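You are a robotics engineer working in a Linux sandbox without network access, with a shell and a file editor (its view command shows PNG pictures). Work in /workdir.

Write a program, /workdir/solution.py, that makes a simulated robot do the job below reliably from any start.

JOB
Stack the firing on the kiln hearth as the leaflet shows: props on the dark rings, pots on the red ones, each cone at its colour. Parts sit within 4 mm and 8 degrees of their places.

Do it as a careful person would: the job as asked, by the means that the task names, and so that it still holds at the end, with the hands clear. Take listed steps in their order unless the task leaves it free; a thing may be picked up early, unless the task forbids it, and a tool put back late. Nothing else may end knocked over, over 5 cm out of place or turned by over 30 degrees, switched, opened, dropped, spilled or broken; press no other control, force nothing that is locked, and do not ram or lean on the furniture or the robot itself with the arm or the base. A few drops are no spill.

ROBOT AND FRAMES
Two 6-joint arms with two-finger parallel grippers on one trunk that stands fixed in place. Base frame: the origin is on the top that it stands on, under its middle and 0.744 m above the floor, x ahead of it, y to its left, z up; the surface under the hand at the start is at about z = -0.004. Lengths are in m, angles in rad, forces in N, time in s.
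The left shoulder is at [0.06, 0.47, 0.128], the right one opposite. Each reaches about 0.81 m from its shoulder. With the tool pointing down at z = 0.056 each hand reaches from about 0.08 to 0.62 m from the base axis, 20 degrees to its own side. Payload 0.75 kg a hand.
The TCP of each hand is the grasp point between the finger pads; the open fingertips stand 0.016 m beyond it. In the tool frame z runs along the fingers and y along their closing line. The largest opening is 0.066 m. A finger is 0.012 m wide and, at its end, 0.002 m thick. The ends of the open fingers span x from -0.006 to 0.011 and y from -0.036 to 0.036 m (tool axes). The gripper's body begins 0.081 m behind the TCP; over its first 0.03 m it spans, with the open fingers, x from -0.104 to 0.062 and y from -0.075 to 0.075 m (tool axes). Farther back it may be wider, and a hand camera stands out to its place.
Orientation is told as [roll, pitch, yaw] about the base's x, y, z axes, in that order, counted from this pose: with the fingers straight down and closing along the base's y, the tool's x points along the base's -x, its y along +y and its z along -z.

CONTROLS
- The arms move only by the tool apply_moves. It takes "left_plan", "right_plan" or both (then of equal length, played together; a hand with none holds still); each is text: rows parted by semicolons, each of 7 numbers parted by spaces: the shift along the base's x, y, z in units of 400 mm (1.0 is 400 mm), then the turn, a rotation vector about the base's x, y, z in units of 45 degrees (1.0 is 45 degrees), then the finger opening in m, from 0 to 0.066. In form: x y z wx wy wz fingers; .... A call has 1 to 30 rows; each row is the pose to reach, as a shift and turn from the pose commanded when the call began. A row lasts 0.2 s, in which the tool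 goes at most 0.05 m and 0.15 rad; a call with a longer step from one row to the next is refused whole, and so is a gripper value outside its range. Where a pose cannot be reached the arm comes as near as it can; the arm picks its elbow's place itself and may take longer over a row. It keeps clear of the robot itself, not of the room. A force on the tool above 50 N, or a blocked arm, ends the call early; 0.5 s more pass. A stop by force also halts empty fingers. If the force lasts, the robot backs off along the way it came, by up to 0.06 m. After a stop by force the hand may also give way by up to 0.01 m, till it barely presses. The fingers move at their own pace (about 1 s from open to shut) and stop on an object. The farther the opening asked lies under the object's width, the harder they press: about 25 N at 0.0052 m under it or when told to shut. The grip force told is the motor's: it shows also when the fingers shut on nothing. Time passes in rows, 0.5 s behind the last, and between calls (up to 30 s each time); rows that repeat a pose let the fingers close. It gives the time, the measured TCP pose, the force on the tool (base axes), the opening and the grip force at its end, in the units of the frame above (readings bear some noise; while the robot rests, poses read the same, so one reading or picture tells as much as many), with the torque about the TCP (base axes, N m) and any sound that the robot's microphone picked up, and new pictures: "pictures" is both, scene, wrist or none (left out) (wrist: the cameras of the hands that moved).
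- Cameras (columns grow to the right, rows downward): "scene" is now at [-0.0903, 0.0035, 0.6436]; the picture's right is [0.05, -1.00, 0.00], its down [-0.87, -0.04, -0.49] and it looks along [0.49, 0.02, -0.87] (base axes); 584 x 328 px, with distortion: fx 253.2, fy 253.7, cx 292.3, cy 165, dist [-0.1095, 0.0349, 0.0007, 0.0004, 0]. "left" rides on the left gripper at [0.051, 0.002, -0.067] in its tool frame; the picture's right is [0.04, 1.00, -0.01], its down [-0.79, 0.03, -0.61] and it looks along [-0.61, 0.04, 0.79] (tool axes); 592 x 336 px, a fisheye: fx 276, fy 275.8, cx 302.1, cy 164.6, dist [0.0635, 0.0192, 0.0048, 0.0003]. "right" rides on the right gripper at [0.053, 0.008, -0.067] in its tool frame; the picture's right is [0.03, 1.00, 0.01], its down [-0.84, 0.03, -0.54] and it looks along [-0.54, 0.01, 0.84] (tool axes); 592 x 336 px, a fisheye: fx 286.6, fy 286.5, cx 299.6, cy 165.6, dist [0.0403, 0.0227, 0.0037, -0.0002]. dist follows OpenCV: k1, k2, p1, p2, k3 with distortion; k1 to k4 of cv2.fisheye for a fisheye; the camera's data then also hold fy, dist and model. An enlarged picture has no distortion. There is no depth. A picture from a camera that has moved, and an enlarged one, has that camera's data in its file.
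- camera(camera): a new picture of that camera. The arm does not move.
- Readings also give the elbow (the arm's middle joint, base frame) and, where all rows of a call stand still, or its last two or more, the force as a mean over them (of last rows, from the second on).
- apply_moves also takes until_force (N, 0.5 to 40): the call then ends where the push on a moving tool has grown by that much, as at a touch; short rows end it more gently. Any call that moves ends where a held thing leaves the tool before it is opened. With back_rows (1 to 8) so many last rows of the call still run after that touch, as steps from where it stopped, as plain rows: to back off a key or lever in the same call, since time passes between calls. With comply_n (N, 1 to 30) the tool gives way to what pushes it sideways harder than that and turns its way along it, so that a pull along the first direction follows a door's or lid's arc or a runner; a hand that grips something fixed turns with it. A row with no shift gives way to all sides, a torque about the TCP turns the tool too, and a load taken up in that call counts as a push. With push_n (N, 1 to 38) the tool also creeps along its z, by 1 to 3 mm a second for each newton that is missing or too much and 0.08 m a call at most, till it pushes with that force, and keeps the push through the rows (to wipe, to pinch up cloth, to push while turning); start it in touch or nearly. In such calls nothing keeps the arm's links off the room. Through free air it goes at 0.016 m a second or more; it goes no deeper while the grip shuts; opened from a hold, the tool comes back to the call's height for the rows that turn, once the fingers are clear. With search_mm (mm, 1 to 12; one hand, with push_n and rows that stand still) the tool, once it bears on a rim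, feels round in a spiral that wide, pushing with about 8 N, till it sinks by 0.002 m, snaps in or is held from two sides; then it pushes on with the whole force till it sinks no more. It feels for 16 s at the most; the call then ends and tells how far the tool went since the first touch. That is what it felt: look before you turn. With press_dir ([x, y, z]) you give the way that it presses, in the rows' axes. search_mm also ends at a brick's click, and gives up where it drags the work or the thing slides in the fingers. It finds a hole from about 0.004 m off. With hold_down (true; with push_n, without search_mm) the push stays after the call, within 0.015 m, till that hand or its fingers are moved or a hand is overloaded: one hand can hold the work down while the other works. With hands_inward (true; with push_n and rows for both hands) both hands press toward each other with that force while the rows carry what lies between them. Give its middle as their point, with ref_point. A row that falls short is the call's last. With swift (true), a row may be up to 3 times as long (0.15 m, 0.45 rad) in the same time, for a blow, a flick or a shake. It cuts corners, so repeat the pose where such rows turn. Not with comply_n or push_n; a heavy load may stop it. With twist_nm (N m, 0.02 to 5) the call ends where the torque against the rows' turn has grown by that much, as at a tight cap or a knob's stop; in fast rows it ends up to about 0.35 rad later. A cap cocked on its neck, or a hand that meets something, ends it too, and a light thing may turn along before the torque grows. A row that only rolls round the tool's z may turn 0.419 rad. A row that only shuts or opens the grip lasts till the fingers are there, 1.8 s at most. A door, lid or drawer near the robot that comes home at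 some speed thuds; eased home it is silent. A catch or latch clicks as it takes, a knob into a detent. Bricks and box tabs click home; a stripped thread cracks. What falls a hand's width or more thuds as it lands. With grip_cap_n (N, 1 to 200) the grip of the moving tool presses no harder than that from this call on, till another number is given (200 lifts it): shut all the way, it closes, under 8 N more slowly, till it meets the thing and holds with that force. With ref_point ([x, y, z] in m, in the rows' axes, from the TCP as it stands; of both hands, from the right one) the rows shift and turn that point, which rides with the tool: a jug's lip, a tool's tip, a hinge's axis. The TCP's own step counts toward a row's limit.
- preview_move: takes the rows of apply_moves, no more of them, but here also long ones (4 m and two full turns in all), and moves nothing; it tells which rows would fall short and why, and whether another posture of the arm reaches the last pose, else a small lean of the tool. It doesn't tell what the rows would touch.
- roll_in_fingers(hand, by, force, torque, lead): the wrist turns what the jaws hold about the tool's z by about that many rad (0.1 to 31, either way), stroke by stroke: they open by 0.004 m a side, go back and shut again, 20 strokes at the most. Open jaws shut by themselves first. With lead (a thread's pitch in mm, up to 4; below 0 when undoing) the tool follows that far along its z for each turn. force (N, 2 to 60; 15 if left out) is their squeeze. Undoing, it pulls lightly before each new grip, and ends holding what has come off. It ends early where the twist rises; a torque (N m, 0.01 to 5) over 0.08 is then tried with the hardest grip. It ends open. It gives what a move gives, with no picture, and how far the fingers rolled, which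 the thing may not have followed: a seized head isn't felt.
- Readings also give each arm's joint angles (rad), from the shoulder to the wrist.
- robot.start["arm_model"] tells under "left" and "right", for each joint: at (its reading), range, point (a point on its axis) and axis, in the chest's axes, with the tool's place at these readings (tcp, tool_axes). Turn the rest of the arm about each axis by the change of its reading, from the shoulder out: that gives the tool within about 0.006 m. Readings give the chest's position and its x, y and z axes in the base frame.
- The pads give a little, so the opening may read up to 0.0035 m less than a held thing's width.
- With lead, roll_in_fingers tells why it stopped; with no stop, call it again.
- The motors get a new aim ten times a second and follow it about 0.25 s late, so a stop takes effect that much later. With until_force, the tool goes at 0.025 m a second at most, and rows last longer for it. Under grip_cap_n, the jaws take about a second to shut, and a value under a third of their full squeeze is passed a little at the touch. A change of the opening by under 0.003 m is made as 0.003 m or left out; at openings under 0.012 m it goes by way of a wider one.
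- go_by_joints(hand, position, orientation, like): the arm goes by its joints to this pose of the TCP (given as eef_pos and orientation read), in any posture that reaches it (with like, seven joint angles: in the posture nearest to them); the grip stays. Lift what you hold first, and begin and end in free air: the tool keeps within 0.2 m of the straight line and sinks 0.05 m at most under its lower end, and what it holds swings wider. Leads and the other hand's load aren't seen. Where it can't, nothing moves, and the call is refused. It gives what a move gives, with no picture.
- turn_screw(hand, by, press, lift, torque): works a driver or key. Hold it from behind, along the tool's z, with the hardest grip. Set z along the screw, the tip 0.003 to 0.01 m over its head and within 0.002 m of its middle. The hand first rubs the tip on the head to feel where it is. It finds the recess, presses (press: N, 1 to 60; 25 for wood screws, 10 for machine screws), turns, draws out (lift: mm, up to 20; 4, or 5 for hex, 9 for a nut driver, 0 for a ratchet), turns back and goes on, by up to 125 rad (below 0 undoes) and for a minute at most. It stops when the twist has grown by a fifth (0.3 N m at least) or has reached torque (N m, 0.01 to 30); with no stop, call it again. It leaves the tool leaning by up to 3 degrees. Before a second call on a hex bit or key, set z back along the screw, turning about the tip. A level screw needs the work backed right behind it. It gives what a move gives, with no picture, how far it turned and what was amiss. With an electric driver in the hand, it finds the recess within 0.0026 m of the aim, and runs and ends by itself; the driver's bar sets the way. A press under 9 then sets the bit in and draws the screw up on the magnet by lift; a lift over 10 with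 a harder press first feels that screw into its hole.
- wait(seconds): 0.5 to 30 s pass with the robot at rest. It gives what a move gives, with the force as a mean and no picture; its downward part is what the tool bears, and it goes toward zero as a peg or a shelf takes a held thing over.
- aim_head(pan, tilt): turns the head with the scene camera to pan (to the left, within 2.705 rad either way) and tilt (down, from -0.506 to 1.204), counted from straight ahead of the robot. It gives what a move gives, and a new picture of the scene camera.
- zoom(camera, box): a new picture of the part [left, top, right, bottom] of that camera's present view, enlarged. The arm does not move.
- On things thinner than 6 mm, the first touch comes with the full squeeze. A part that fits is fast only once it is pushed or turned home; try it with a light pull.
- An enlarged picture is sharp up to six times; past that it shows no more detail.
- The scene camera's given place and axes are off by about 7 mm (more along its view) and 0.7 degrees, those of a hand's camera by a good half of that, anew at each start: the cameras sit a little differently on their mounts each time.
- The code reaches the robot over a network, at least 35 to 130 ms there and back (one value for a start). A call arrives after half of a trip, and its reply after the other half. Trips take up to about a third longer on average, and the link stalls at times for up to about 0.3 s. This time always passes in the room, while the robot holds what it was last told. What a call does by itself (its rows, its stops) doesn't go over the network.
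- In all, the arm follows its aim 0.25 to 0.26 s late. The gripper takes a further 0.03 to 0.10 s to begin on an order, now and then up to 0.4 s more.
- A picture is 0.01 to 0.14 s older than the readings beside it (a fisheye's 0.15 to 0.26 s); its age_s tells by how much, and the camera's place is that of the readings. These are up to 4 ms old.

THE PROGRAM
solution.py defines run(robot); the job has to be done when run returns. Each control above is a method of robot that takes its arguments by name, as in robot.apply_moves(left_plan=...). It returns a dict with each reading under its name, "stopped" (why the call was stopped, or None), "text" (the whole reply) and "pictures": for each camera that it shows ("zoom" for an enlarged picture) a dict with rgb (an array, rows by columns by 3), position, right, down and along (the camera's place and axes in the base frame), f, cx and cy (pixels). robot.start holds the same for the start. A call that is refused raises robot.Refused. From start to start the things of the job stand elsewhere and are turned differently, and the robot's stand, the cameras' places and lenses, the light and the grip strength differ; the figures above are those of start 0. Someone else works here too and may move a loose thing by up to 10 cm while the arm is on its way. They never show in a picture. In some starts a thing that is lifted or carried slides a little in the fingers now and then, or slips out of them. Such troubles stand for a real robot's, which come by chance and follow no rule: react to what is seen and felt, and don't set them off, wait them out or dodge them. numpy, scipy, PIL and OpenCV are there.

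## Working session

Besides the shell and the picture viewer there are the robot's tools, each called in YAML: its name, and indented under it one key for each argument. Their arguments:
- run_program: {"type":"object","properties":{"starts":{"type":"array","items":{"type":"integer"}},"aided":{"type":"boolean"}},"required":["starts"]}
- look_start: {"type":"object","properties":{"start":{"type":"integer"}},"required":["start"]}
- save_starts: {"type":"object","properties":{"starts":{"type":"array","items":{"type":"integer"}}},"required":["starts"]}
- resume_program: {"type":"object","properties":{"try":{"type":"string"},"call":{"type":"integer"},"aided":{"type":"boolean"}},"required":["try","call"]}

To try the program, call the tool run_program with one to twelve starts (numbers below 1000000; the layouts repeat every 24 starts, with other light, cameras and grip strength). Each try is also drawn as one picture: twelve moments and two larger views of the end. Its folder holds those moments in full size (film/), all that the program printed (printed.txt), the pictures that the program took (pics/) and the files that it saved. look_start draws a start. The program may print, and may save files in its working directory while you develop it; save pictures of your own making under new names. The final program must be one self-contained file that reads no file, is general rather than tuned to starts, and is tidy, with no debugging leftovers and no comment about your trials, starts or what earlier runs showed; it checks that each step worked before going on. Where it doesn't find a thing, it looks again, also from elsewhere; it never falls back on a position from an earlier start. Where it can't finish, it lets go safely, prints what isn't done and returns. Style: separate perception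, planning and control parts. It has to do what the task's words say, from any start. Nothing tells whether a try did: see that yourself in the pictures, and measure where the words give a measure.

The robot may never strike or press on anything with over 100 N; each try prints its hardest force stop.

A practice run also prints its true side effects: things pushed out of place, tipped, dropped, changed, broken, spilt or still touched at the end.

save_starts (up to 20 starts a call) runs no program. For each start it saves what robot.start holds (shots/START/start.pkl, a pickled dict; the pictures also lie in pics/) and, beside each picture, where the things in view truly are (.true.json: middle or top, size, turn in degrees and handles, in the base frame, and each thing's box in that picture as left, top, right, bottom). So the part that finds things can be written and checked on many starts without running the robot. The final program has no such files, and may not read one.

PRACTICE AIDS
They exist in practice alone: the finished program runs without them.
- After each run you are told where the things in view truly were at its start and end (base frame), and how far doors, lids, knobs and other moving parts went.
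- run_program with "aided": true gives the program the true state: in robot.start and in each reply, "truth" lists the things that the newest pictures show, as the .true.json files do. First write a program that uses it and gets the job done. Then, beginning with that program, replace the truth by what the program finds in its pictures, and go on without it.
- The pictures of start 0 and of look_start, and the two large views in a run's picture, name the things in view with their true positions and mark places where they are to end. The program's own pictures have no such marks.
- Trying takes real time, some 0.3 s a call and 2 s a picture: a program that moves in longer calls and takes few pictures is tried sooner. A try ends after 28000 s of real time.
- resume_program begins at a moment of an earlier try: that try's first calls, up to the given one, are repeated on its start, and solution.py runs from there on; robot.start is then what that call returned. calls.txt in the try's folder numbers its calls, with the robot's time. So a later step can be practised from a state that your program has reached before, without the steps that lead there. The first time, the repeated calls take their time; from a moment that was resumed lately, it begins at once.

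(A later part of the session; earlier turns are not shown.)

```bash
cd /workdir && cat src/22_world.py src/20_vision.py && cat dev/logs.py
```

```text
# A part that is off by more than PLAY is placed anew; once it bears others, by more than FULL_PLAY.
PLAY, FULL_PLAY = (2.9 * MM, 5 * DEG), (3.7 * MM, 7 * DEG)


class Trouble(Exception):
    """A step did not work out."""


class World:
    """What is known of the table and of the things on it."""

    def __init__(self, view):
        """Take stock from a view of the whole table; this also corrects the view's camera."""
        self.hearth, self.scale = find_hearth(view)
        if self.hearth.score < FOUND:
            raise Trouble('the hearth is not to be seen')
        level_camera(view, [self.hearth])
        self.shapes = {kind: kind.build(self.scale) for kind in (HEARTH,) + SHELVES + SMALL_KINDS}
        self.leaflet, self.parts, self.last_seen = find_leaflet(view, self.hearth), [], {}
        self.steps = leaflet_steps()
        self.seats = [seat for step in self.steps for seat in step]
        self.discover_shelves(Finder(view))
        self.white = Finder(view).light([self.hearth] + self.parts)
        self.discover(view, self.white)
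        level_camera(view, [self.hearth] + [part for part in self.parts
                                            if part.kind not in SHELVES and part.score > 0.8])
        self.white = Finder(view).light([self.hearth] + self.parts)
        self.revise(view, self.parts)
        self.discover(view, self.white)
        self.rack = [replace(part, pose=upright(*apply(part.pose, (0, side * 0.03, 0))[:2], self.table + 5 * MM,
                                                yaw_of(part.pose)))
                     for part in self.parts if part.kind in SHELVES for side in SIDES]

    @property
    def table(self):
        return self.hearth.pose[2, 3]

    def besides(self, *excluded):
        return [thing for thing in [self.hearth, self.leaflet] + self.parts + ROBOT_BODY if thing not in excluded]

    def base(self, seat):
        """The thing that bears a seat, or will do so."""
        return self.hearth if seat.base is None else self.occupant(seat.base) or self.phantom(seat.base)

    def offset(self, seat):
        return pose(np.array(seat.offset) * MM * self.scale)

    def plumb(self, seat):
        """Where a seat would be if everything beneath it sat exactly right."""
        return self.hearth.pose if seat is None else self.plumb(seat.base) @ self.offset(seat)

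    def places(self, seat):
        """A seat as its base has it; on a shelf, the part should also stand plumb over the hearth."""
        base = self.base(seat)
        return [base.pose @ self.offset(seat)] + ([self.plumb(seat)] if base.kind in SHELVES else [])

    def goal(self, seat):
        places = self.places(seat)
        return nudged(places[0], 0.4 * step_between(places[0], places[-1]))

    def phantom(self, seat):
        return Thing(seat.kind, self.shapes[seat.kind], self.goal(seat))

    def occupant(self, seat):
        """The part of the right kind that is at or about a seat, or None."""
        place = self.plumb(seat)[:3, 3]
        return next((part for part in self.parts
                     if part.kind is seat.kind and length(part.pose[:3, 3] - place) < 0.03), None)

    def riders(self, part):
        """The stacked parts that stand on a part."""
        seats = [seat for seat in self.seats if seat.base and seat.base.kind is part.kind]
        return [rider for rider in map(self.occupant, seats) if rider and self.occupant(seats[0].base) is part]

    def misfit(self, seat):
        """By how far, and by what angle, the part at a seat is off; a shelf counts by its ends."""
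        part, places = self.occupant(seat), np.array(self.places(seat))
        ends = np.outer(SIDES, (0.1 * (part.kind in SHELVES), 0, 0))
        angle = tilt_of(part.pose) if part.kind.round else length(step_between(places, part.pose)[:, 3:]).max()
        return np.array([length(apply_each(places, ends) - apply(part.pose, ends)).max(), angle])

    def is_filled(self, seat):
        part = self.occupant(seat)
        return bool(part) and all(self.misfit(seat) < (FULL_PLAY if seat.tries > 2 or self.riders(part) else PLAY))

    def unfilled(self, seats):
        return [seat for seat in seats if not self.is_filled(seat)]

    def open_steps(self):
        """The steps whose parts are not built over yet."""
        roofs = [index for index, step in enumerate(self.steps) if step[0].kind in SHELVES and self.occupant(step[0])]
        return self.steps[max(roofs, default=0):]

    def pending(self):
        """The seats that are to be filled next."""
        return next(filter(None, map(self.unfilled, self.open_steps())), [])

    def uppermost(self):
        """The stacked parts that are not built over."""
        return [self.occupant(seat) for step in self.open_steps() for seat in step if self.occupant(seat)]

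    def loose(self):
        seated = [self.occupant(seat) for seat in self.seats]
        return [part for part in self.parts if part not in seated]

    def seat_for(self, part):
        return next(seat for seat in self.seats if seat.kind is part.kind and self.occupant(seat) in (None, part))

    def to_come(self, seat):
        """What will have been added to the stack by the time of a seat's step."""
        return [self.phantom(other) for other in self.seats[:self.seats.index(seat)]
                if other.kind is not seat.kind and not self.occupant(other)]

    def ledges(self):
        """Spots along the edges of the top shelf, once that is up; there a hand can come from low down."""
        shelves = [part for part in self.uppermost() if part.kind is GREY]
        return [spot for shelf in shelves for spot in apply(shelf.pose, np.array(LEDGE_SPOTS) * MM * self.scale)]

    def missing(self):
        """How many parts of each kind are not known."""
        counts = {kind: kind.count - sum(part.kind is kind for part in self.parts) for kind in SHELVES + SMALL_KINDS}
        return {kind: count for kind, count in counts.items() if count > 0}

    def discover_shelves(self, finder):
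        for kind in self.missing():
            if kind in SHELVES:
                shelf = finder.shelf(standing(kind, self.shapes[kind], (0.35, 0), self.table + 0.01), 0.55)
                self.parts += [shelf] if shelf.score > FOUND else []

    def discover(self, view, white, screens=()):
        """Add the missing parts that a view shows."""
        def finder():
            return Finder(view, white, self.besides() + list(screens))

        self.discover_shelves(Finder(view, white, screens))
        floors = [Floor(self.table, on_open_table)]
        floors += [top_of(thing) for thing in self.besides() if thing.kind in (HEARTH,) + SHELVES]
        for needed, floor in [(SURE, floors[0]), *product((LIKELY, FOUND), floors)]:
            finds = [find for kind, count in self.missing().items() if kind not in SHELVES
                     for find in self.search(finder(), kind, count, floor)]
            for find in sorted(finds, key=lambda thing: -credit(thing)):
                if find.kind in self.missing() and not any(overlap(find, thing) for thing in self.besides()):
                    find = finder().refine(find, 2 * MM, 0)
                    self.parts += [find] if credit(find) > needed else []

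    def search(self, finder, kind, count, floor):
        """Candidates for small parts of one kind that stand on a floor, or else lie there."""
        def stood(point):
            return finder.near(standing(kind, shape, point, floor.level), shape.extent, 0)

        def fallen(point):
            return best(finder.near(side, shape.extent, MM, 0.03) for side in lying(kind, shape, point, floor.level))

        shape, finds = self.shapes[kind], []
        seeds = finder.seeds(kind, floor, shape.height / 2, 40)
        for match, points, enough in ((stood, seeds, SURE), (fallen, seeds[:count + 20], LIKELY)):
            for point in points:
                settled = [find for find in finds if credit(find) > enough]
                spot = Thing(kind, shape, upright(*point[:2], floor.level))
                if len(settled) < count and not any(overlap(spot, part) for part in self.parts + settled):
                    find = match(point)
                    finds += [] if any(overlap(find, other) for other in settled) else [find]
        return [find for find in finds if credit(find) > 0.4]

    def revise(self, view, parts):
        """Correct the places of parts from a view of the scene camera, and forget those that are gone."""
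        for part in parts[::-1]:
            loose = part in self.loose()
            finder = Finder(view, self.white if loose else None, self.besides(part))
            if finder.outline(part).exposure < 0.45:
                continue
            if part.kind in SHELVES and loose:
                seen = finder.shelf([part], 8 * MM)
            else:
                seen = best([finder.refine(part, 2 * MM, 0), finder.near([part], 8 * MM, 0)])
            if seen.score < FOUND and not loose:
                seen = finder.askew(part, 0.025)
            if seen.score > FOUND:
                part.pose, part.score = seen.pose, seen.score
            elif not self.riders(part):
                self.forget(part)

    def read_tabs(self, view, holder):
        """Give each socket of the holder to the cone that has the colour of its tab."""
        tabs = apply(holder.pose, np.array([(TAB_X, y, HOLDER_TOP) for _, y in SOCKET_SPOTS]) * MM * self.scale)
        hues = colour_features(view.sample(view.project(tabs)))[:, 1:]
        order = max(permutations(CONES), key=lambda kinds: np.sum(hues * [kind.colour[1:] for kind in kinds]))
        for seat, kind in zip(self.steps[-1], order):
            seat.kind = kind

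    def forget(self, part):
        self.parts.remove(part)
        self.last_seen[part.kind] = part.middle

    def rescale(self, hearth_pose, scale):
        """Move and stretch everything with the hearth; returns what this does to any pose."""
        stretch, to_hearth = scale / self.scale, inverse(self.hearth.pose)

        def carry(matrix):
            local = to_hearth @ matrix
            return hearth_pose @ pose(local[:3, 3] * stretch, local[:3, :3])

        self.scale, self.shapes = scale, {kind: kind.build(scale) for kind in self.shapes}
        for thing in self.besides(*ROBOT_BODY) + self.rack:
            thing.pose, thing.shape = carry(thing.pose), self.shapes.get(thing.kind, thing.shape)
        return carry
# ======================================================================================
# Perception: pictures, and shapes fitted to their edges
# ======================================================================================

COLOUR_MIX, BLACK_LEVEL = np.float32([[0.3, 1, 0.5], [0.55, -1, 0.5], [0.15, 0, -1]]), 14


def colour_features(rgb):
    """Log brightness and two colour differences, which shadows hardly change."""
    return np.log(np.asarray(rgb, np.float32) + BLACK_LEVEL) @ COLOUR_MIX


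def rgb_of(features):
    return np.exp(features @ inverse(COLOUR_MIX)) - BLACK_LEVEL


class View:
    """A picture without distortion, and the pose of its camera (x right, y down, z ahead)."""

    def __init__(self, rgb, focal, centre, camera):
        self.rgb, self.focal, self.centre, self.camera = rgb, focal, np.array(centre), camera
        self.size = np.array(rgb.shape[1::-1])
        self.features = colour_features(rgb)
        self.smooth = cv2.GaussianBlur(rgb.astype(np.float32), (0, 0), 0.7)
        self.edge_maps = {}

    def edges(self, shrink):
        if shrink not in self.edge_maps:
            self.edge_maps[shrink] = EdgeMap(self.features, shrink)
        return self.edge_maps[shrink]

    def pixels(self, local):
        """Where points, given in the camera's frame, appear."""
        return local[..., :2] / np.maximum(local[..., 2:], 1e-4) * self.focal + self.centre

    def project(self, points):
        return self.pixels(apply(inverse(self.camera), points))

    def contains(self, pixels, border=2):
        return ((pixels >= border) & (pixels <= self.size - 1 - border)).all(-1)

    def on_level(self, pixels, z):
        """The points at a height that pixels show."""
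        rays = (pixels - self.centre) / self.focal @ self.camera[:3, :2].T + self.camera[:3, 2]
        return self.camera[:3, 3] + rays * (z - self.camera[2, 3]) / rays[..., 2:]

    def sample(self, pixels):
        grid = np.float32(pixels).reshape(len(pixels), -1, 2)
        values = cv2.remap(self.smooth, grid, None, cv2.INTER_LINEAR, borderMode=cv2.BORDER_REPLICATE)
        return values.reshape(pixels.shape[:-1] + (3,))


def hidden(points, shape, placement, slack=0.8 * MM):
    """Which points lie behind a shape; points and placement are in the camera's frame."""
    result = np.zeros(len(points), bool)
    middle = apply(placement, shape.middle)
    near = np.flatnonzero(length(np.cross(unit(points), middle)) < 1.1 * shape.extent)
    if len(near) == 0:
        return result
    a, b, c = np.moveaxis(apply(placement, shape.triangles), 1, 0)
    normals = np.cross(b - a, c - a)
    offsets = (normals * a).sum(1)
    front = offsets < 0
    a, b, c, normals, offsets = a[front], b[front], c[front], normals[front], offsets[front]
    rays = points[near] * (1 - slack / length(points[near]))[:, None]
    inside = rays @ normals.T < offsets
    for start, end in ((a, b), (b, c), (c, a)):
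        inside &= rays @ np.cross(start, end).T <= 0
    result[near] = inside.any(1)
    return result


class Outline:
    """The edge samples of a shape that a view should show, and where it does show them."""

    def __init__(self, view, shape, placement, screens=(), limit=320):
        """placement, and the (shape, placement) pairs in screens, are in the camera's frame."""
        chosen = shape.outline(inverse(placement)[:3, 3])
        everything = max(len(chosen), 1)
        local = apply(placement, shape.points[chosen])
        chosen = chosen[(local[:, 2] > 0.01) & view.contains(view.pixels(local))]
        in_frame = len(chosen) / everything
        if len(chosen) > limit:
            chosen = chosen[np.linspace(0, len(chosen) - 1, limit).astype(int)]
        chosen = chosen[~hidden(apply(placement, shape.points[chosen]), shape, placement)]
        unscreened = max(len(chosen), 1)
        for screen in screens:
            chosen = chosen[~hidden(apply(placement, shape.points[chosen]), *screen)]
        self.view, self.points = view, shape.points[chosen]
        self.exposure = in_frame * len(chosen) / unscreened
        local = apply(placement, self.points)
        self.expected = view.pixels(local)
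        tangents = shape.tangents[chosen]
        self.along = unit(view.pixels(apply(placement, self.points + 0.1 * MM * tangents)) - self.expected)
        self.across = self.along[:, ::-1] * [1, -1]
        breadth = np.cross(tangents, shape.normals[chosen, 0]) * shape.widths[chosen, None]
        beside = view.pixels(apply(placement, self.points + breadth)) - self.expected
        self.widths = np.abs((beside * self.across).sum(1))
        self.seen, self.weights = self.expected, np.zeros(len(chosen))

    def match(self, reach):
        """Look for each sample's edge or line up to so many pixels to either side."""
        if len(self.points) == 0:
            return self
        step = 0.5 if reach < 8 else 1.0
        is_line = self.widths > 0
        gaps = np.round(np.where(is_line, np.maximum(1.6, 0.9 * self.widths), 1.0) / step).astype(int)
        span = int(reach / step) + 1
        offsets = np.arange(-span - gaps.max(), span + gaps.max() + 1) * step
        middle = self.expected[:, None] + offsets[:, None] * self.across[:, None]
        profile = sum(self.view.sample(middle + side * self.along[:, None]) for side in (-1.5, 0, 1.5)) / 3
        rows = np.arange(len(profile))[:, None]
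        columns = np.arange(2 * span + 1) + gaps.max()
        here, before, after = (profile[rows, columns + side * gaps[:, None]] for side in (0, -1, 1))
        level = here.mean(1, keepdims=True) + BLACK_LEVEL
        border = length((after - before) / level @ COLOUR_MIX)
        ridge = length((after + before - 2 * here) / level @ COLOUR_MIX) / 2 - 0.3 * border
        strength = np.where(is_line[:, None], ridge, border)
        left, peak, right = strength[:, :-2], strength[:, 1:-1], strength[:, 2:]
        places = offsets[columns][1:-1]
        merit = np.sqrt(np.clip(peak, 0, 0.4)) * np.exp(-0.7 * (places / reach) ** 2)
        merit *= (peak >= left) & (peak > right)
        best = (rows[:, 0], merit.argmax(1))
        bend = np.minimum(left[best] - 2 * peak[best] + right[best], -1e-6)
        found = places[best[1]] + step * np.clip(0.5 * (left[best] - right[best]) / bend, -1, 1)
        self.seen = self.expected + found[:, None] * self.across
        self.weights = np.clip((peak[best] - 0.025) / 0.06, 0, 1) * (merit[best] > 0)
        return self

    def leap(self, reach):
        """Look for the outline as a whole, up to so many pixels away."""
        if self.exposure > 0.4 and len(self.points) > 20:
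            scores, shifts = self.view.edges(3).slide(self, reach)
            self.seen = self.expected + shifts[np.unravel_index(scores.argmax(), scores.shape)]
            self.weights[:] = np.clip(np.linalg.eigvalsh(np.cov(self.expected.T))[0] / 100, 0, 1)
        return self

    def misses(self, placement):
        """How far, in pixels, each sample lies from its edge at a placement."""
        return ((self.view.pixels(apply(placement, self.points)) - self.seen) * self.across).sum(1)

    def support(self, placement, tolerance=1.5):
        """The share of the samples that lie on an edge; edges that all run one way do not make up for the rest."""
        if len(self.points) < 12:
            return 0.0
        hits = (np.abs(self.misses(placement)) < tolerance) * np.minimum(2 * self.weights, 1)
        facing = (self.across @ rot_z(all_round(12) / 2)[:, :2, 0].T) ** 2
        return float(min(hits.mean(), np.min((hits @ facing + 2) / (facing.sum(0) + 2)) + 0.15))


def adjust(outlines, placements, values, spread, softness, rounds=3):
    """Robust least squares for values, whose prior is zero with the given spread.

    placements(values) gives one placement for each outline."""
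    values, spread = np.array(values, float), np.asarray(spread, float)
    weights = np.concatenate([outline.weights for outline in outlines])

    def misses(trial):
        return np.concatenate([o.misses(p) for o, p in zip(outlines, placements(trial))])

    for _ in range(rounds):
        now = misses(values)
        slopes = np.stack([(misses(values + 1e-3 * row) - now) / 1e-3 for row in np.diag(spread)], 1)
        trust = weights / (1 + (now / softness) ** 2) ** 2 / (2 * softness) ** 2
        curvature = slopes.T @ (slopes * trust[:, None]) + np.eye(len(values))
        values -= spread * np.linalg.solve(curvature, slopes.T @ (trust * now) + values / spread)
    return values


def fit(targets, placements, spread, reaches):
    """Fit values so that shapes lie on the edges in views; targets holds (view, shape, screens)."""
    values = np.zeros(len(spread))
    for reach in reaches:
        outlines = [Outline(view, shape, placement, screens).match(reach)
                    for (view, shape, screens), placement in zip(targets, placements(values))]
        values = adjust(outlines, placements, values, spread, max(0.4 * reach, 0.8))
    return values


def merge(views, camera, focal, low, high):
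    """Join views taken from one place into that of a camera turned as given."""
    size = tuple(np.round((np.array(high) - low) * focal).astype(int))
    centre = -np.array(low) * focal
    lens = np.array([[focal, 0, centre[0]], [0, focal, centre[1]], [0, 0, 1]])
    total, share = np.zeros(size[::-1] + (3,), np.float32), np.zeros(size[::-1], np.float32)
    for view in views:
        own = np.array([[view.focal, 0, view.centre[0]], [0, view.focal, view.centre[1]], [0, 0, 1]])
        warp = lens @ camera[:3, :3].T @ view.camera[:3, :3] @ inverse(own)
        ramps = [np.minimum(np.arange(n), np.arange(n)[::-1]) for n in view.size[::-1]]
        weight = cv2.warpPerspective(np.float32(np.outer(*ramps)), warp, size)
        total += weight[..., None] * cv2.warpPerspective(view.rgb, warp, size, flags=cv2.INTER_CUBIC,
                                                         borderMode=cv2.BORDER_REPLICATE)
        share += weight
    return View(np.uint8(total / np.maximum(share, 1e-6)[..., None] + 0.5), focal, centre, camera)


class EdgeMap:
    """A shrunken view's edge strength by direction, for sliding outlines over it."""

    DIRECTIONS = 12

    def __init__(self, features, shrink):
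        self.shrink = shrink
        small = cv2.resize(features, None, fx=1 / shrink, fy=1 / shrink, interpolation=cv2.INTER_AREA)
        small = cv2.GaussianBlur(small, (0, 0), 0.6)
        dx, dy = (cv2.Scharr(small, cv2.CV_32F, *order, scale=1 / 16) for order in ((1, 0), (0, 1)))
        xx, xy, yy = (np.einsum('ijk,ijk->ij', a, b) for a, b in ((dx, dx), (dx, dy), (dy, dy)))
        maps = []
        for angle in np.arange(self.DIRECTIONS) * np.pi / self.DIRECTIONS:
            c, s = float(np.cos(angle)), float(np.sin(angle))
            across = c * c * xx + 2 * c * s * xy + s * s * yy
            strength = np.maximum(np.sqrt(np.abs(across)) - 2.5 * np.sqrt(np.abs(xx + yy - across)) - 0.01, 0)
            strength = cv2.dilate(strength / (strength + 0.07), np.ones((3, 3)))
            maps.append(np.uint8(255 * cv2.GaussianBlur(strength, (0, 0), 0.7)))
        self.maps = np.array(maps)

    def slide(self, outline, reach):
        """The outline's score for every shift up to reach pixels, and those shifts."""
        span = int(np.ceil(reach / self.shrink))
        steps = np.arange(-span, span + 1) * self.shrink
        scores = np.zeros((len(steps), len(steps)), np.float32)
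        angles = np.arctan2(outline.across[:, 1], outline.across[:, 0])
        directions = np.round(angles * self.DIRECTIONS / np.pi).astype(int) % self.DIRECTIONS
        corners = np.round((outline.expected + 0.5) / self.shrink - 0.5).astype(int) - span
        for direction, (u, v) in zip(directions, corners):
            patch = self.maps[direction, max(v, 0):v + len(steps), max(u, 0):u + len(steps)]
            scores[max(-v, 0):, max(-u, 0):][:patch.shape[0], :patch.shape[1]] += patch
        return scores / 255 / max(len(corners), 20), np.dstack(np.meshgrid(steps, steps))
from dry import *
import glob,json
def load(run):
    f=open(f'/workdir/runs/{run}/log.pkl','rb'); L=[]
    while True:
        try: L.append(pickle.load(f))
        except EOFError: return L
def reading(r,h): return pose(r[h+'_eef_pos'],Rotation.from_euler('xyz',r[h+'_orientation']).as_matrix()@pointing(0,0))
def joints(r,h): s=1 if h=='left' else -1; return np.delete(r[h+'_joint angles'],2)*[-s,1,1,-s,1,-s]
def moves(L,h):
    side=1 if h=='left' else -1; K=Linkage(pose((0.06,side*0.47,0.128))); cmd=None; out=[]
    for n,name,k,r,_ in L:
        if name=='go_by_joints' and k['hand']==h: cmd=pose(k['position'],pointing(0,0))
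        if name=='apply_moves' and h+'_plan' in k and cmd is not None:
            rows=np.array([[float(v) for v in x.split()] for x in k[h+'_plan'].split(';')]); C=np.array([nudged(cmd,x[:6]*([0.4]*3+[45*DEG]*3)) for x in rows]); cmd=C[-1]
            out.append(dict(n=n,c=K.angles(cmd),rows=K.angles(C),q=joints(r,h),e=K.angles(reading(r,h)),T=reading(r,h),F=K.hand(joints(r,h)),o=rows[-1,6],gap=r[h+'_opening'],r=r))
            if r['stopped']: cmd=reading(r,h)
    return out
class Pic:
    def __init__(s,n,cam,meta,file,snap): s.n,s.cam,s.meta,s.file,s.snap=n,cam,meta,file,snap
    def view(s): return viewof(dict(s.meta,rgb=cv2.imread(s.file)[...,::-1].copy()))
def pics(run):
    Z=[x for x in load(run) if x[1]=='zoom']; F=sorted(glob.glob(f'/workdir/runs/{run}/pics/*_zoom.png'),key=lambda f:int(f.split('/')[-1].split('_')[0]))
    return [Pic(n,k['camera'],r['pictures']['zoom'],f,s) for (n,_,k,r,s),f in zip(Z,F)]
def survey(P,i=0,head=None):
    V=[p.view() for p in P[i:i+9]]; read=V[0].camera; down=inverse(read)@pose(read[:3,3],LOOKING_DOWN); head=read if head is None else head
    for v in V: v.camera=head
    x,y,z=head[:3,3]; return merge(V,head@down,750,np.array([y-0.7,x-0.85])/z,np.array([y+0.66,x+0.1])/z)
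def surveys(P):
    """indices in P where a survey starts"""
    key=lambda p:(p.cam,round(p.meta['f']),round(p.meta['cx']),round(p.meta['cy']))
    return [i for i,p in enumerate(P) if key(p)==key(P[0])]
```

```bash
cd /workdir && cat src/50_job.py src/45_handling.py src/12_kinds.py
```

```text
# ======================================================================================
# The job
# ======================================================================================

# Where the left hand looks at the hearth from: yaw, distance, height and lean.
VANTAGES = [(-2.0, 0.3, 0.2, 0.3), (-1.6, 0.12, 0.17, -0.1), (-1.2, 0.3, 0.16, 0.55), (-0.6, 0.1, 0.15, 0.0),
            (0.1, 0.12, 0.16, 0.2), (-0.3, 0.15, 0.25, 0.5), (-2.7, 0.05, 0.24, -0.15)]
LOOKOUTS = [np.array([x, side * y, 0.0]) for x, y in ((0.48, 0.2), (0.42, 0.45), (0.2, 0.35), (0.05, 0.15)) for side in SIDES]
MOST_MOVES, MOST_SETBACKS = 70, 6


class Job:
    def __init__(self, robot):
        self.troubles = (Trouble, robot.Refused)
        self.head, self.arms = Head(robot), [Arm(robot, 'left', 1), Arm(robot, 'right', -1)]
        self.world = self.planner = self.glance = None
        self.pans, self.handlers = cycle((0.0, 0.15, -0.15)), {}

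    def persist(self, action):
        """Do something; where it fails, clear the arms away, look again and try anew."""
        for attempt in range(MOST_SETBACKS):
            try:
                if attempt and self.world:
                    for handler in self.handlers.values():
                        handler.retire()
                    self.take_stock()
                return action()
            except self.troubles as trouble:
                print(f'Setback: {trouble}.')
        raise Trouble('the same step has failed again and again')

    def look_around(self):
        for arm in self.arms:
            arm.withdraw()
        self.head.aim(next(self.pans))
        view = self.head.survey()
        self.world = World(view)
        self.head.pose = view.camera @ inverse(self.head.downward)
        self.glance = self.head.glance()
        self.planner = Planner(self.world, self.arms)
        self.handlers = {arm: Handler(arm, self.world, self.planner) for arm in self.arms}

    def calibrate(self):
        sightings, mounts = {}, {}
        for arm in self.arms:
            sightings[arm], mounts[arm] = self.sight(arm)
        models, hearth, scale = calibrate(self.world, self.arms, sightings, mounts)
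        for arm, model in zip(self.arms, models):
            arm.linkage, arm.mount = model
        self.head.pose = self.glance.camera = self.world.rescale(hearth, scale)(self.head.pose)
        self.check()

    def sight(self, arm):
        """Look at the hearth from several sides with a hand's camera."""
        hearth, sightings, mounts, whites = self.world.hearth, [], [], []
        for yaw, *stance in VANTAGES:
            hand = self.planner.vantage(arm, hearth.middle, arm.side * yaw, *stance)
            if hand is None:
                continue
            self.handlers[arm].travel(hand)
            view = arm.camera.zoom((0, -0.1), 1.0)
            fingers = fingers_at(inverse(arm.mount), arm.gap)
            view.camera, support = locate_camera(view, [hearth] + self.world.parts,
                                                 [(finger.shape, finger.pose) for finger in fingers], 0.32)
            mounts.append(locate_mount(view, arm.mount, arm.gap))
            if support > 0.68:
                sightings.append(Sighting(arm.angles, inverse(hearth.pose) @ view.camera))
                fingers = fingers_at(view.camera @ inverse(arm.mount), arm.gap)
                whites.append(Finder(view, screens=[hearth] + fingers).light([hearth] + self.world.parts))
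        self.handlers[arm].retire()
        if len(sightings) < 3:
            raise Trouble(f'the {arm.name} camera does not make out the hearth')
        arm.white = np.median(whites, 0)
        return sightings, [mount for mount in mounts if mount is not None]

    def take_stock(self):
        """Find anew where everything is."""
        world, view = self.world, self.head.survey()
        world.revise(view, world.loose())
        self.review(world.uppermost())
        world.discover(view, world.white)
        self.glance = self.head.glance()

    def review(self, parts):
        if parts:
            self.world.revise(self.head.look(outline_points(parts), 0.03), parts)

    def check(self, moved=None):
        """See where a part has got to, and whether any other has stirred meanwhile."""
        world, count = self.world, len(self.world.parts)
        if moved and tilt_of(moved.pose) > DEG:
            world.forget(moved)
        self.review([moved] if moved in world.loose() else world.uppermost())
        before, self.glance = self.glance, self.head.glance()
        others = [part for part in world.loose() if part is not moved]
        if len(world.parts) < count or any(has_stirred(part, before, self.glance) for part in others):
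            self.take_stock()

    def hunt(self, kind):
        """Search with the hands' cameras for a part that the head does not see."""
        world, count = self.world, self.world.missing()[kind]
        origin = world.last_seen.get(kind, world.hearth.middle)
        for place in sorted([origin] + LOOKOUTS, key=lambda point: length(point - origin)):
            arm = max(self.arms, key=lambda other: other.side * place[1])
            yaw = np.arctan2(*(place - arm.linkage.shoulder[:3, 3])[1::-1])
            hand = self.planner.vantage(arm, place, yaw, 0.02, 0.24, 0.1)
            if hand is not None:
                self.handlers[arm].scout(hand)
            if world.missing().get(kind, 0) < count:
                return

    def advance(self):
        """Make the next move; tells whether there was any left to make."""
        world, planner = self.world, self.planner
        seats = world.pending()
        if not seats:
            return False
        if seats[0].kind in CONES and len(seats) == len(CONES):
            holder = world.base(seats[0])
            world.read_tabs(self.head.look(holder.corners, 0.01), holder)
        for kind in {seat.kind for seat in seats}:
            if kind in world.missing():
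                self.hunt(kind)
        move = planner.tidy() or planner.rescue(seats) or planner.next_move(seats)
        self.handlers[move.arm].carry_out(move)
        if move.seat:
            move.seat.tries += 1
        self.check(move.part)
        return True

    def stack(self):
        self.persist(self.look_around)
        self.persist(self.calibrate)
        for _ in range(MOST_MOVES):
            if not self.persist(self.advance):
                return
        raise Trouble('the parts do not stay in their places')

    def abandon(self, trouble):
        """Let go of everything, and tell what is not done."""
        for handler in self.handlers.values():
            for resort in (handler.retire, handler.lower_here, handler.retire):
                with suppress(*self.troubles):
                    resort()
        steps = map(self.world.unfilled, self.world.open_steps()) if self.world else leaflet_steps()
        print(f'Stopped, as {trouble}. Not in place:', ', '.join(seat.kind.name for step in steps for seat in step))


def run(robot):
    job = Job(robot)
    try:
        job.stack()
        print('The firing is stacked.')
    except job.troubles as trouble:
        job.abandon(trouble)
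def outline_points(things):
    return np.concatenate([thing.corners for thing in things])


class Handler:
    """Takes parts up and puts them down with one arm, watched by that arm's camera."""

    def __init__(self, arm, world, planner):
        self.arm, self.world, self.planner = arm, world, planner
        self.part = self.grip = None
        self.close_in = self.abroad = False

    def travel(self, hand):
        arm, load, self.abroad = self.arm, None, True
        if self.part:
            hull, skin = self.part.shape.hull, self.part.shape.skin
            load = apply(inverse(self.grip), np.r_[hull[::1 + len(hull) // 40], skin[::2]])
        for angles in self.planner.route(arm, hand, max(arm.opening, arm.gap), load, [self.part]):
            arm.glide(angles)

    def finder(self, view, *sought):
        return Finder(view, None, self.world.besides(*sought) + fingers_at(self.arm.hand, self.arm.gap))

    def scout(self, hand):
        """Look for missing parts from a pose of the hand."""
        arm = self.arm
        arm.opening = WIDEST
        self.travel(hand)
        view = arm.camera.zoom((0, -0.4), 0.9)
        view.camera = arm.hand @ arm.mount
        self.world.discover(view, arm.white, fingers_at(arm.hand, arm.gap))
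        self.retire()

    def spot(self, part, reach):
        """Correct the place of a part that is about to be taken."""
        finder = self.finder(self.arm.look(outline_points([part]), 0.02), part)
        seen = finder.near([part], reach, 1.5 * MM, 0.005 if tilt_of(part.pose) < DEG else 0.05)
        if part.fallen and seen.score < LIKELY:
            sides = lying(part.kind, part.shape, part.middle, part.corners[:, 2].min())
            other = best(finder.near(side, 0.015, 1.5 * MM, 0.05) for side in sides)
            if other.score > max(seen.score + 0.1, FOUND):
                part.pose = other.pose
                raise Trouble(f'the {part.kind.name} lies another way')
        if seen.score < FOUND:
            self.world.forget(part)
            raise Trouble(f'the {part.kind.name} is not where it was')
        part.pose = seen.pose

    def pick(self, part, grip):
        arm = self.arm
        arm.opening = self.planner.opening(part)
        self.travel(backed(part.pose @ grip, STAND_OFF))
        self.spot(part, 0.012)
        self.close_in = True
        for slack in (2.5 * MM, 3.5 * MM, 4.5 * MM):
            arm.reach(backed(part.pose @ grip, 0.3 * STAND_OFF))
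            self.spot(part, 0.004)
            hand = part.pose @ grip
            if length(arm.steer(PINCH, apply(hand, PINCH), hand[:3, 2], 1.5 * MM)) < slack:
                break
        else:
            raise Trouble(f'the fingers do not get around the {part.kind.name}')
        held = inverse(arm.hand) @ part.pose
        held[1, 3] -= apply(held @ grip, PINCH)[1]
        arm.spread(0)
        if abs(arm.gap - self.planner.width(part)) > 5 * MM:
            raise Trouble(f'the fingers did not shut on the {part.kind.name}')
        self.part, self.grip, arm.laden = part, inverse(held), part.kind in SHELVES
        arm.reach(shifted(arm.hand, HOVER * UP))

    def inspect(self, goal, base):
        """See how the part is held over its goal; returns the goal as it is seen."""
        arm, part = self.arm, self.part
        part.pose = arm.hand @ inverse(self.grip)
        if not arm.holds:
            raise Trouble(f'the {part.kind.name} has slipped out')
        shown = [part, replace(part, pose=goal)] + ([base] if base and base.kind in SMALL_KINDS else [])
        view = arm.look(outline_points(shown), 0.025)
        seen = self.finder(view, part).held(part, arm.hand)
        if seen.score < 0.5:
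            raise Trouble(f'the {part.kind.name} is not to be seen in the fingers')
        part.pose, self.grip = seen.pose, inverse(seen.pose) @ arm.hand
        if base:
            return self.finder(view, base).displacement([base], goal[:3, 3], 3 * MM, MM, 0.01)[0] @ goal
        return goal

    def place(self, goal, base):
        """Put the part on a base, or into it; without a base, on the table."""
        arm, part = self.arm, self.part
        depth = {HOLDER: HOLDER_TOP - SOCKET_FLOOR, JAR: LID_PLUG}.get(base and base.kind, 0) * MM * self.world.scale
        tolerance = 0.6 * MM if depth else MM if base else 4 * MM
        goal = self.planner.release(arm, part, self.grip, [goal])
        self.travel(shifted(goal @ self.grip, (depth + HOVER) * UP))
        aim = self.inspect(goal, base)
        for _ in range(8):
            arm.reach(shifted(aim @ self.grip, 0.014 * UP))
            aim = self.inspect(goal, base)
            left = arm.steer(inverse(self.grip)[:3, 3], aim[:3, 3], -UP, tolerance, depth)
            if -left[2] < 3 * MM and (depth or length(left[:2]) < 1.8 * tolerance):
                return self.let_go(goal)
        raise Trouble(f'the {part.kind.name} does not go into its place')

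    def let_go(self, goal):
        part, self.part = self.part, None
        part.pose = goal
        self.arm.spread(self.planner.opening(part))

    def push(self, start, end):
        """Run the shut fingers from one pose of the hand to another."""
        self.arm.spread(PUSH_OPENING)
        self.travel(backed(start, STAND_OFF))
        self.close_in = True
        for share in (0, 0.5, 1):
            self.arm.reach(nudged(start, share * step_between(start, end)))

    def set_down(self):
        """Lower the part onto a free spot of the table until it touches."""
        goal = self.planner.refuge(self.arm, self.part, self.grip)
        self.travel(shifted(goal @ self.grip, 2 * HOVER * UP))
        self.arm.steer(inverse(self.grip)[:3, 3], goal[:3, 3] - 2 * MM * UP, -UP, 5 * MM)
        self.let_go(goal)

    def lower_here(self):
        """As a last resort, lower what is held until it meets something, and let go."""
        arm = self.arm
        if self.part and arm.holds:
            while arm.steer(PINCH, apply(arm.hand, PINCH) - HOVER * UP, -UP, 5 * MM)[2] > -HOVER / 3:
                self.close_in = True
            self.let_go(arm.hand @ inverse(self.grip))

    def retire(self):
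        """Go back to rest with empty fingers, from wherever the work has stopped."""
        arm = self.arm
        if self.part and arm.holds:
            self.set_down()
        elif self.part:
            self.part.pose = arm.hand @ inverse(self.grip)
            self.world.forget(self.part)
            self.part = None
        elif arm.holds:
            arm.spread(arm.gap + 0.017)
        if self.close_in:
            hand, self.close_in = arm.hand, False
            for distance in (0.3 * STAND_OFF, STAND_OFF):
                if leeway(arm.linkage.angles(backed(hand, distance))) > -0.1:
                    arm.reach(backed(hand, distance))
        if self.abroad:
            self.travel(arm.rest)
            self.abroad = False
        if not arm.in_step:
            arm.withdraw()

    def carry_out(self, move):
        hands = [move.part.pose @ move.grip, move.goal @ move.grip]
        try:
            if move.pushing:
                self.push(*hands)
            else:
                self.pick(move.part, move.grip)
                self.place(move.goal, move.seat and self.world.base(move.seat))
        except Trouble:
            self.planner.failures += hands[:1 + self.arm.holds]
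            raise
        self.retire()
@dataclass(frozen=True, eq=False)
class Kind:
    """A sort of thing.

    colour: its colour features less those of the hearth's white top. grip: how high above its foot the
    fingertips take it, and how wide it is there along its x, in millimetres."""
    name: str
    build: object
    colour: tuple = (0, 0, 0)
    grip: tuple = None
    count: int = 1
    round: bool = False


HEARTH, LEAFLET, ROBOT = Kind('hearth', hearth_shape), Kind('leaflet', leaflet_shape), Kind('robot', None)
SHORT = Kind('short prop', prop_shape(SHORT_PROP), (-0.66, 0.15, 0.25), (30, 26), 3, True)
TALL = Kind('tall prop', prop_shape(TALL_PROP), (-0.87, -0.02, -0.14), (42, 26), 3, True)
CUP = Kind('cup', cup_shape, (-0.91, -0.16, -0.35), (22, 43), 4, True)
VASE = Kind('vase', vase_shape, (-0.68, -0.18, 0.0), (21, 38), 2, True)
JAR = Kind('jar', jar_shape, (-0.98, 0.37, 0.19), (20, 50), 1, True)
LID = Kind('lid', lid_shape, (-0.42, 0.37, 0.22), (16, 16), 1, True)
BEIGE = Kind('beige shelf', beige_shelf_shape, (-0.27, 0.14, 0.27), (0.5, 30))
GREY = Kind('grey shelf', grey_shelf_shape, (-0.49, -0.03, -0.13), (0.5, 30))
HOLDER = Kind('cone holder', holder_shape, (-0.33, 0.16, 0.14), (3, 36))
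CONES = (Kind('orange cone', cone_shape, (-0.68, 0.37, 0.52), (10.3, 18)),
         Kind('purple cone', cone_shape, (-0.77, 0.19, -0.34), (10.3, 18)),
         Kind('yellow cone', cone_shape, (-0.53, 0.07, 0.56), (10.3, 18)))
PROPS, SHELVES = (SHORT, TALL), (BEIGE, GREY)
SMALL_KINDS = (CUP, VASE, JAR, LID, TALL, SHORT, HOLDER) + CONES


@dataclass(eq=False)
class Seat:
    """The place for one part, in millimetres in the frame of its base: another seat, or the hearth."""
    kind: Kind
    offset: tuple
    base: object = None
    tries: int = 0


def leaflet_steps():
    """The seats of each step of the leaflet, in its order."""
    def seats(kind, spots, z, base=None):
        return [Seat(kind, (*spot, z), base) for spot in spots]

    beige = Seat(BEIGE, (0, 0, HEARTH_TOP + SHORT_PROP))
    grey = Seat(GREY, (0, 0, HEARTH_TOP + SHORT_PROP + SHELF_TOP + TALL_PROP))
    jar, holder = Seat(JAR, (*JAR_SPOT, SHELF_TOP), grey), Seat(HOLDER, (*HOLDER_SPOT, SHELF_TOP), grey)
    return [seats(SHORT, PROP_SPOTS, HEARTH_TOP), seats(CUP, CUP_SPOTS, HEARTH_TOP), [beige],
            seats(TALL, PROP_SPOTS, SHELF_TOP, beige), seats(VASE, VASE_SPOTS, SHELF_TOP, beige), [grey],
            [jar], [holder], [Seat(LID, (0, 0, JAR_TOP - LID_PLUG), jar)],
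            [Seat(kind, (*spot, SOCKET_FLOOR), holder) for kind, spot in zip(CONES, SOCKET_SPOTS)]]


@dataclass(eq=False)
class Thing:
    """One thing, with the middle of its foot as its origin; score tells how well it was seen."""
    kind: Kind
    shape: Shape
    pose: np.ndarray
    score: float = 0.0

    @property
    def middle(self):
        return apply(self.pose, self.shape.middle)

    @property
    def corners(self):
        return apply(self.pose, self.shape.hull)

    @property
    def fallen(self):
        return tilt_of(self.pose) > 15 * DEG

    def moved(self, step):
        """A copy shifted by step[:3] and turned about its middle by step[3:]."""
        return replace(self, pose=nudged(pose(self.middle), step) @ pose(-self.middle) @ self.pose)
```

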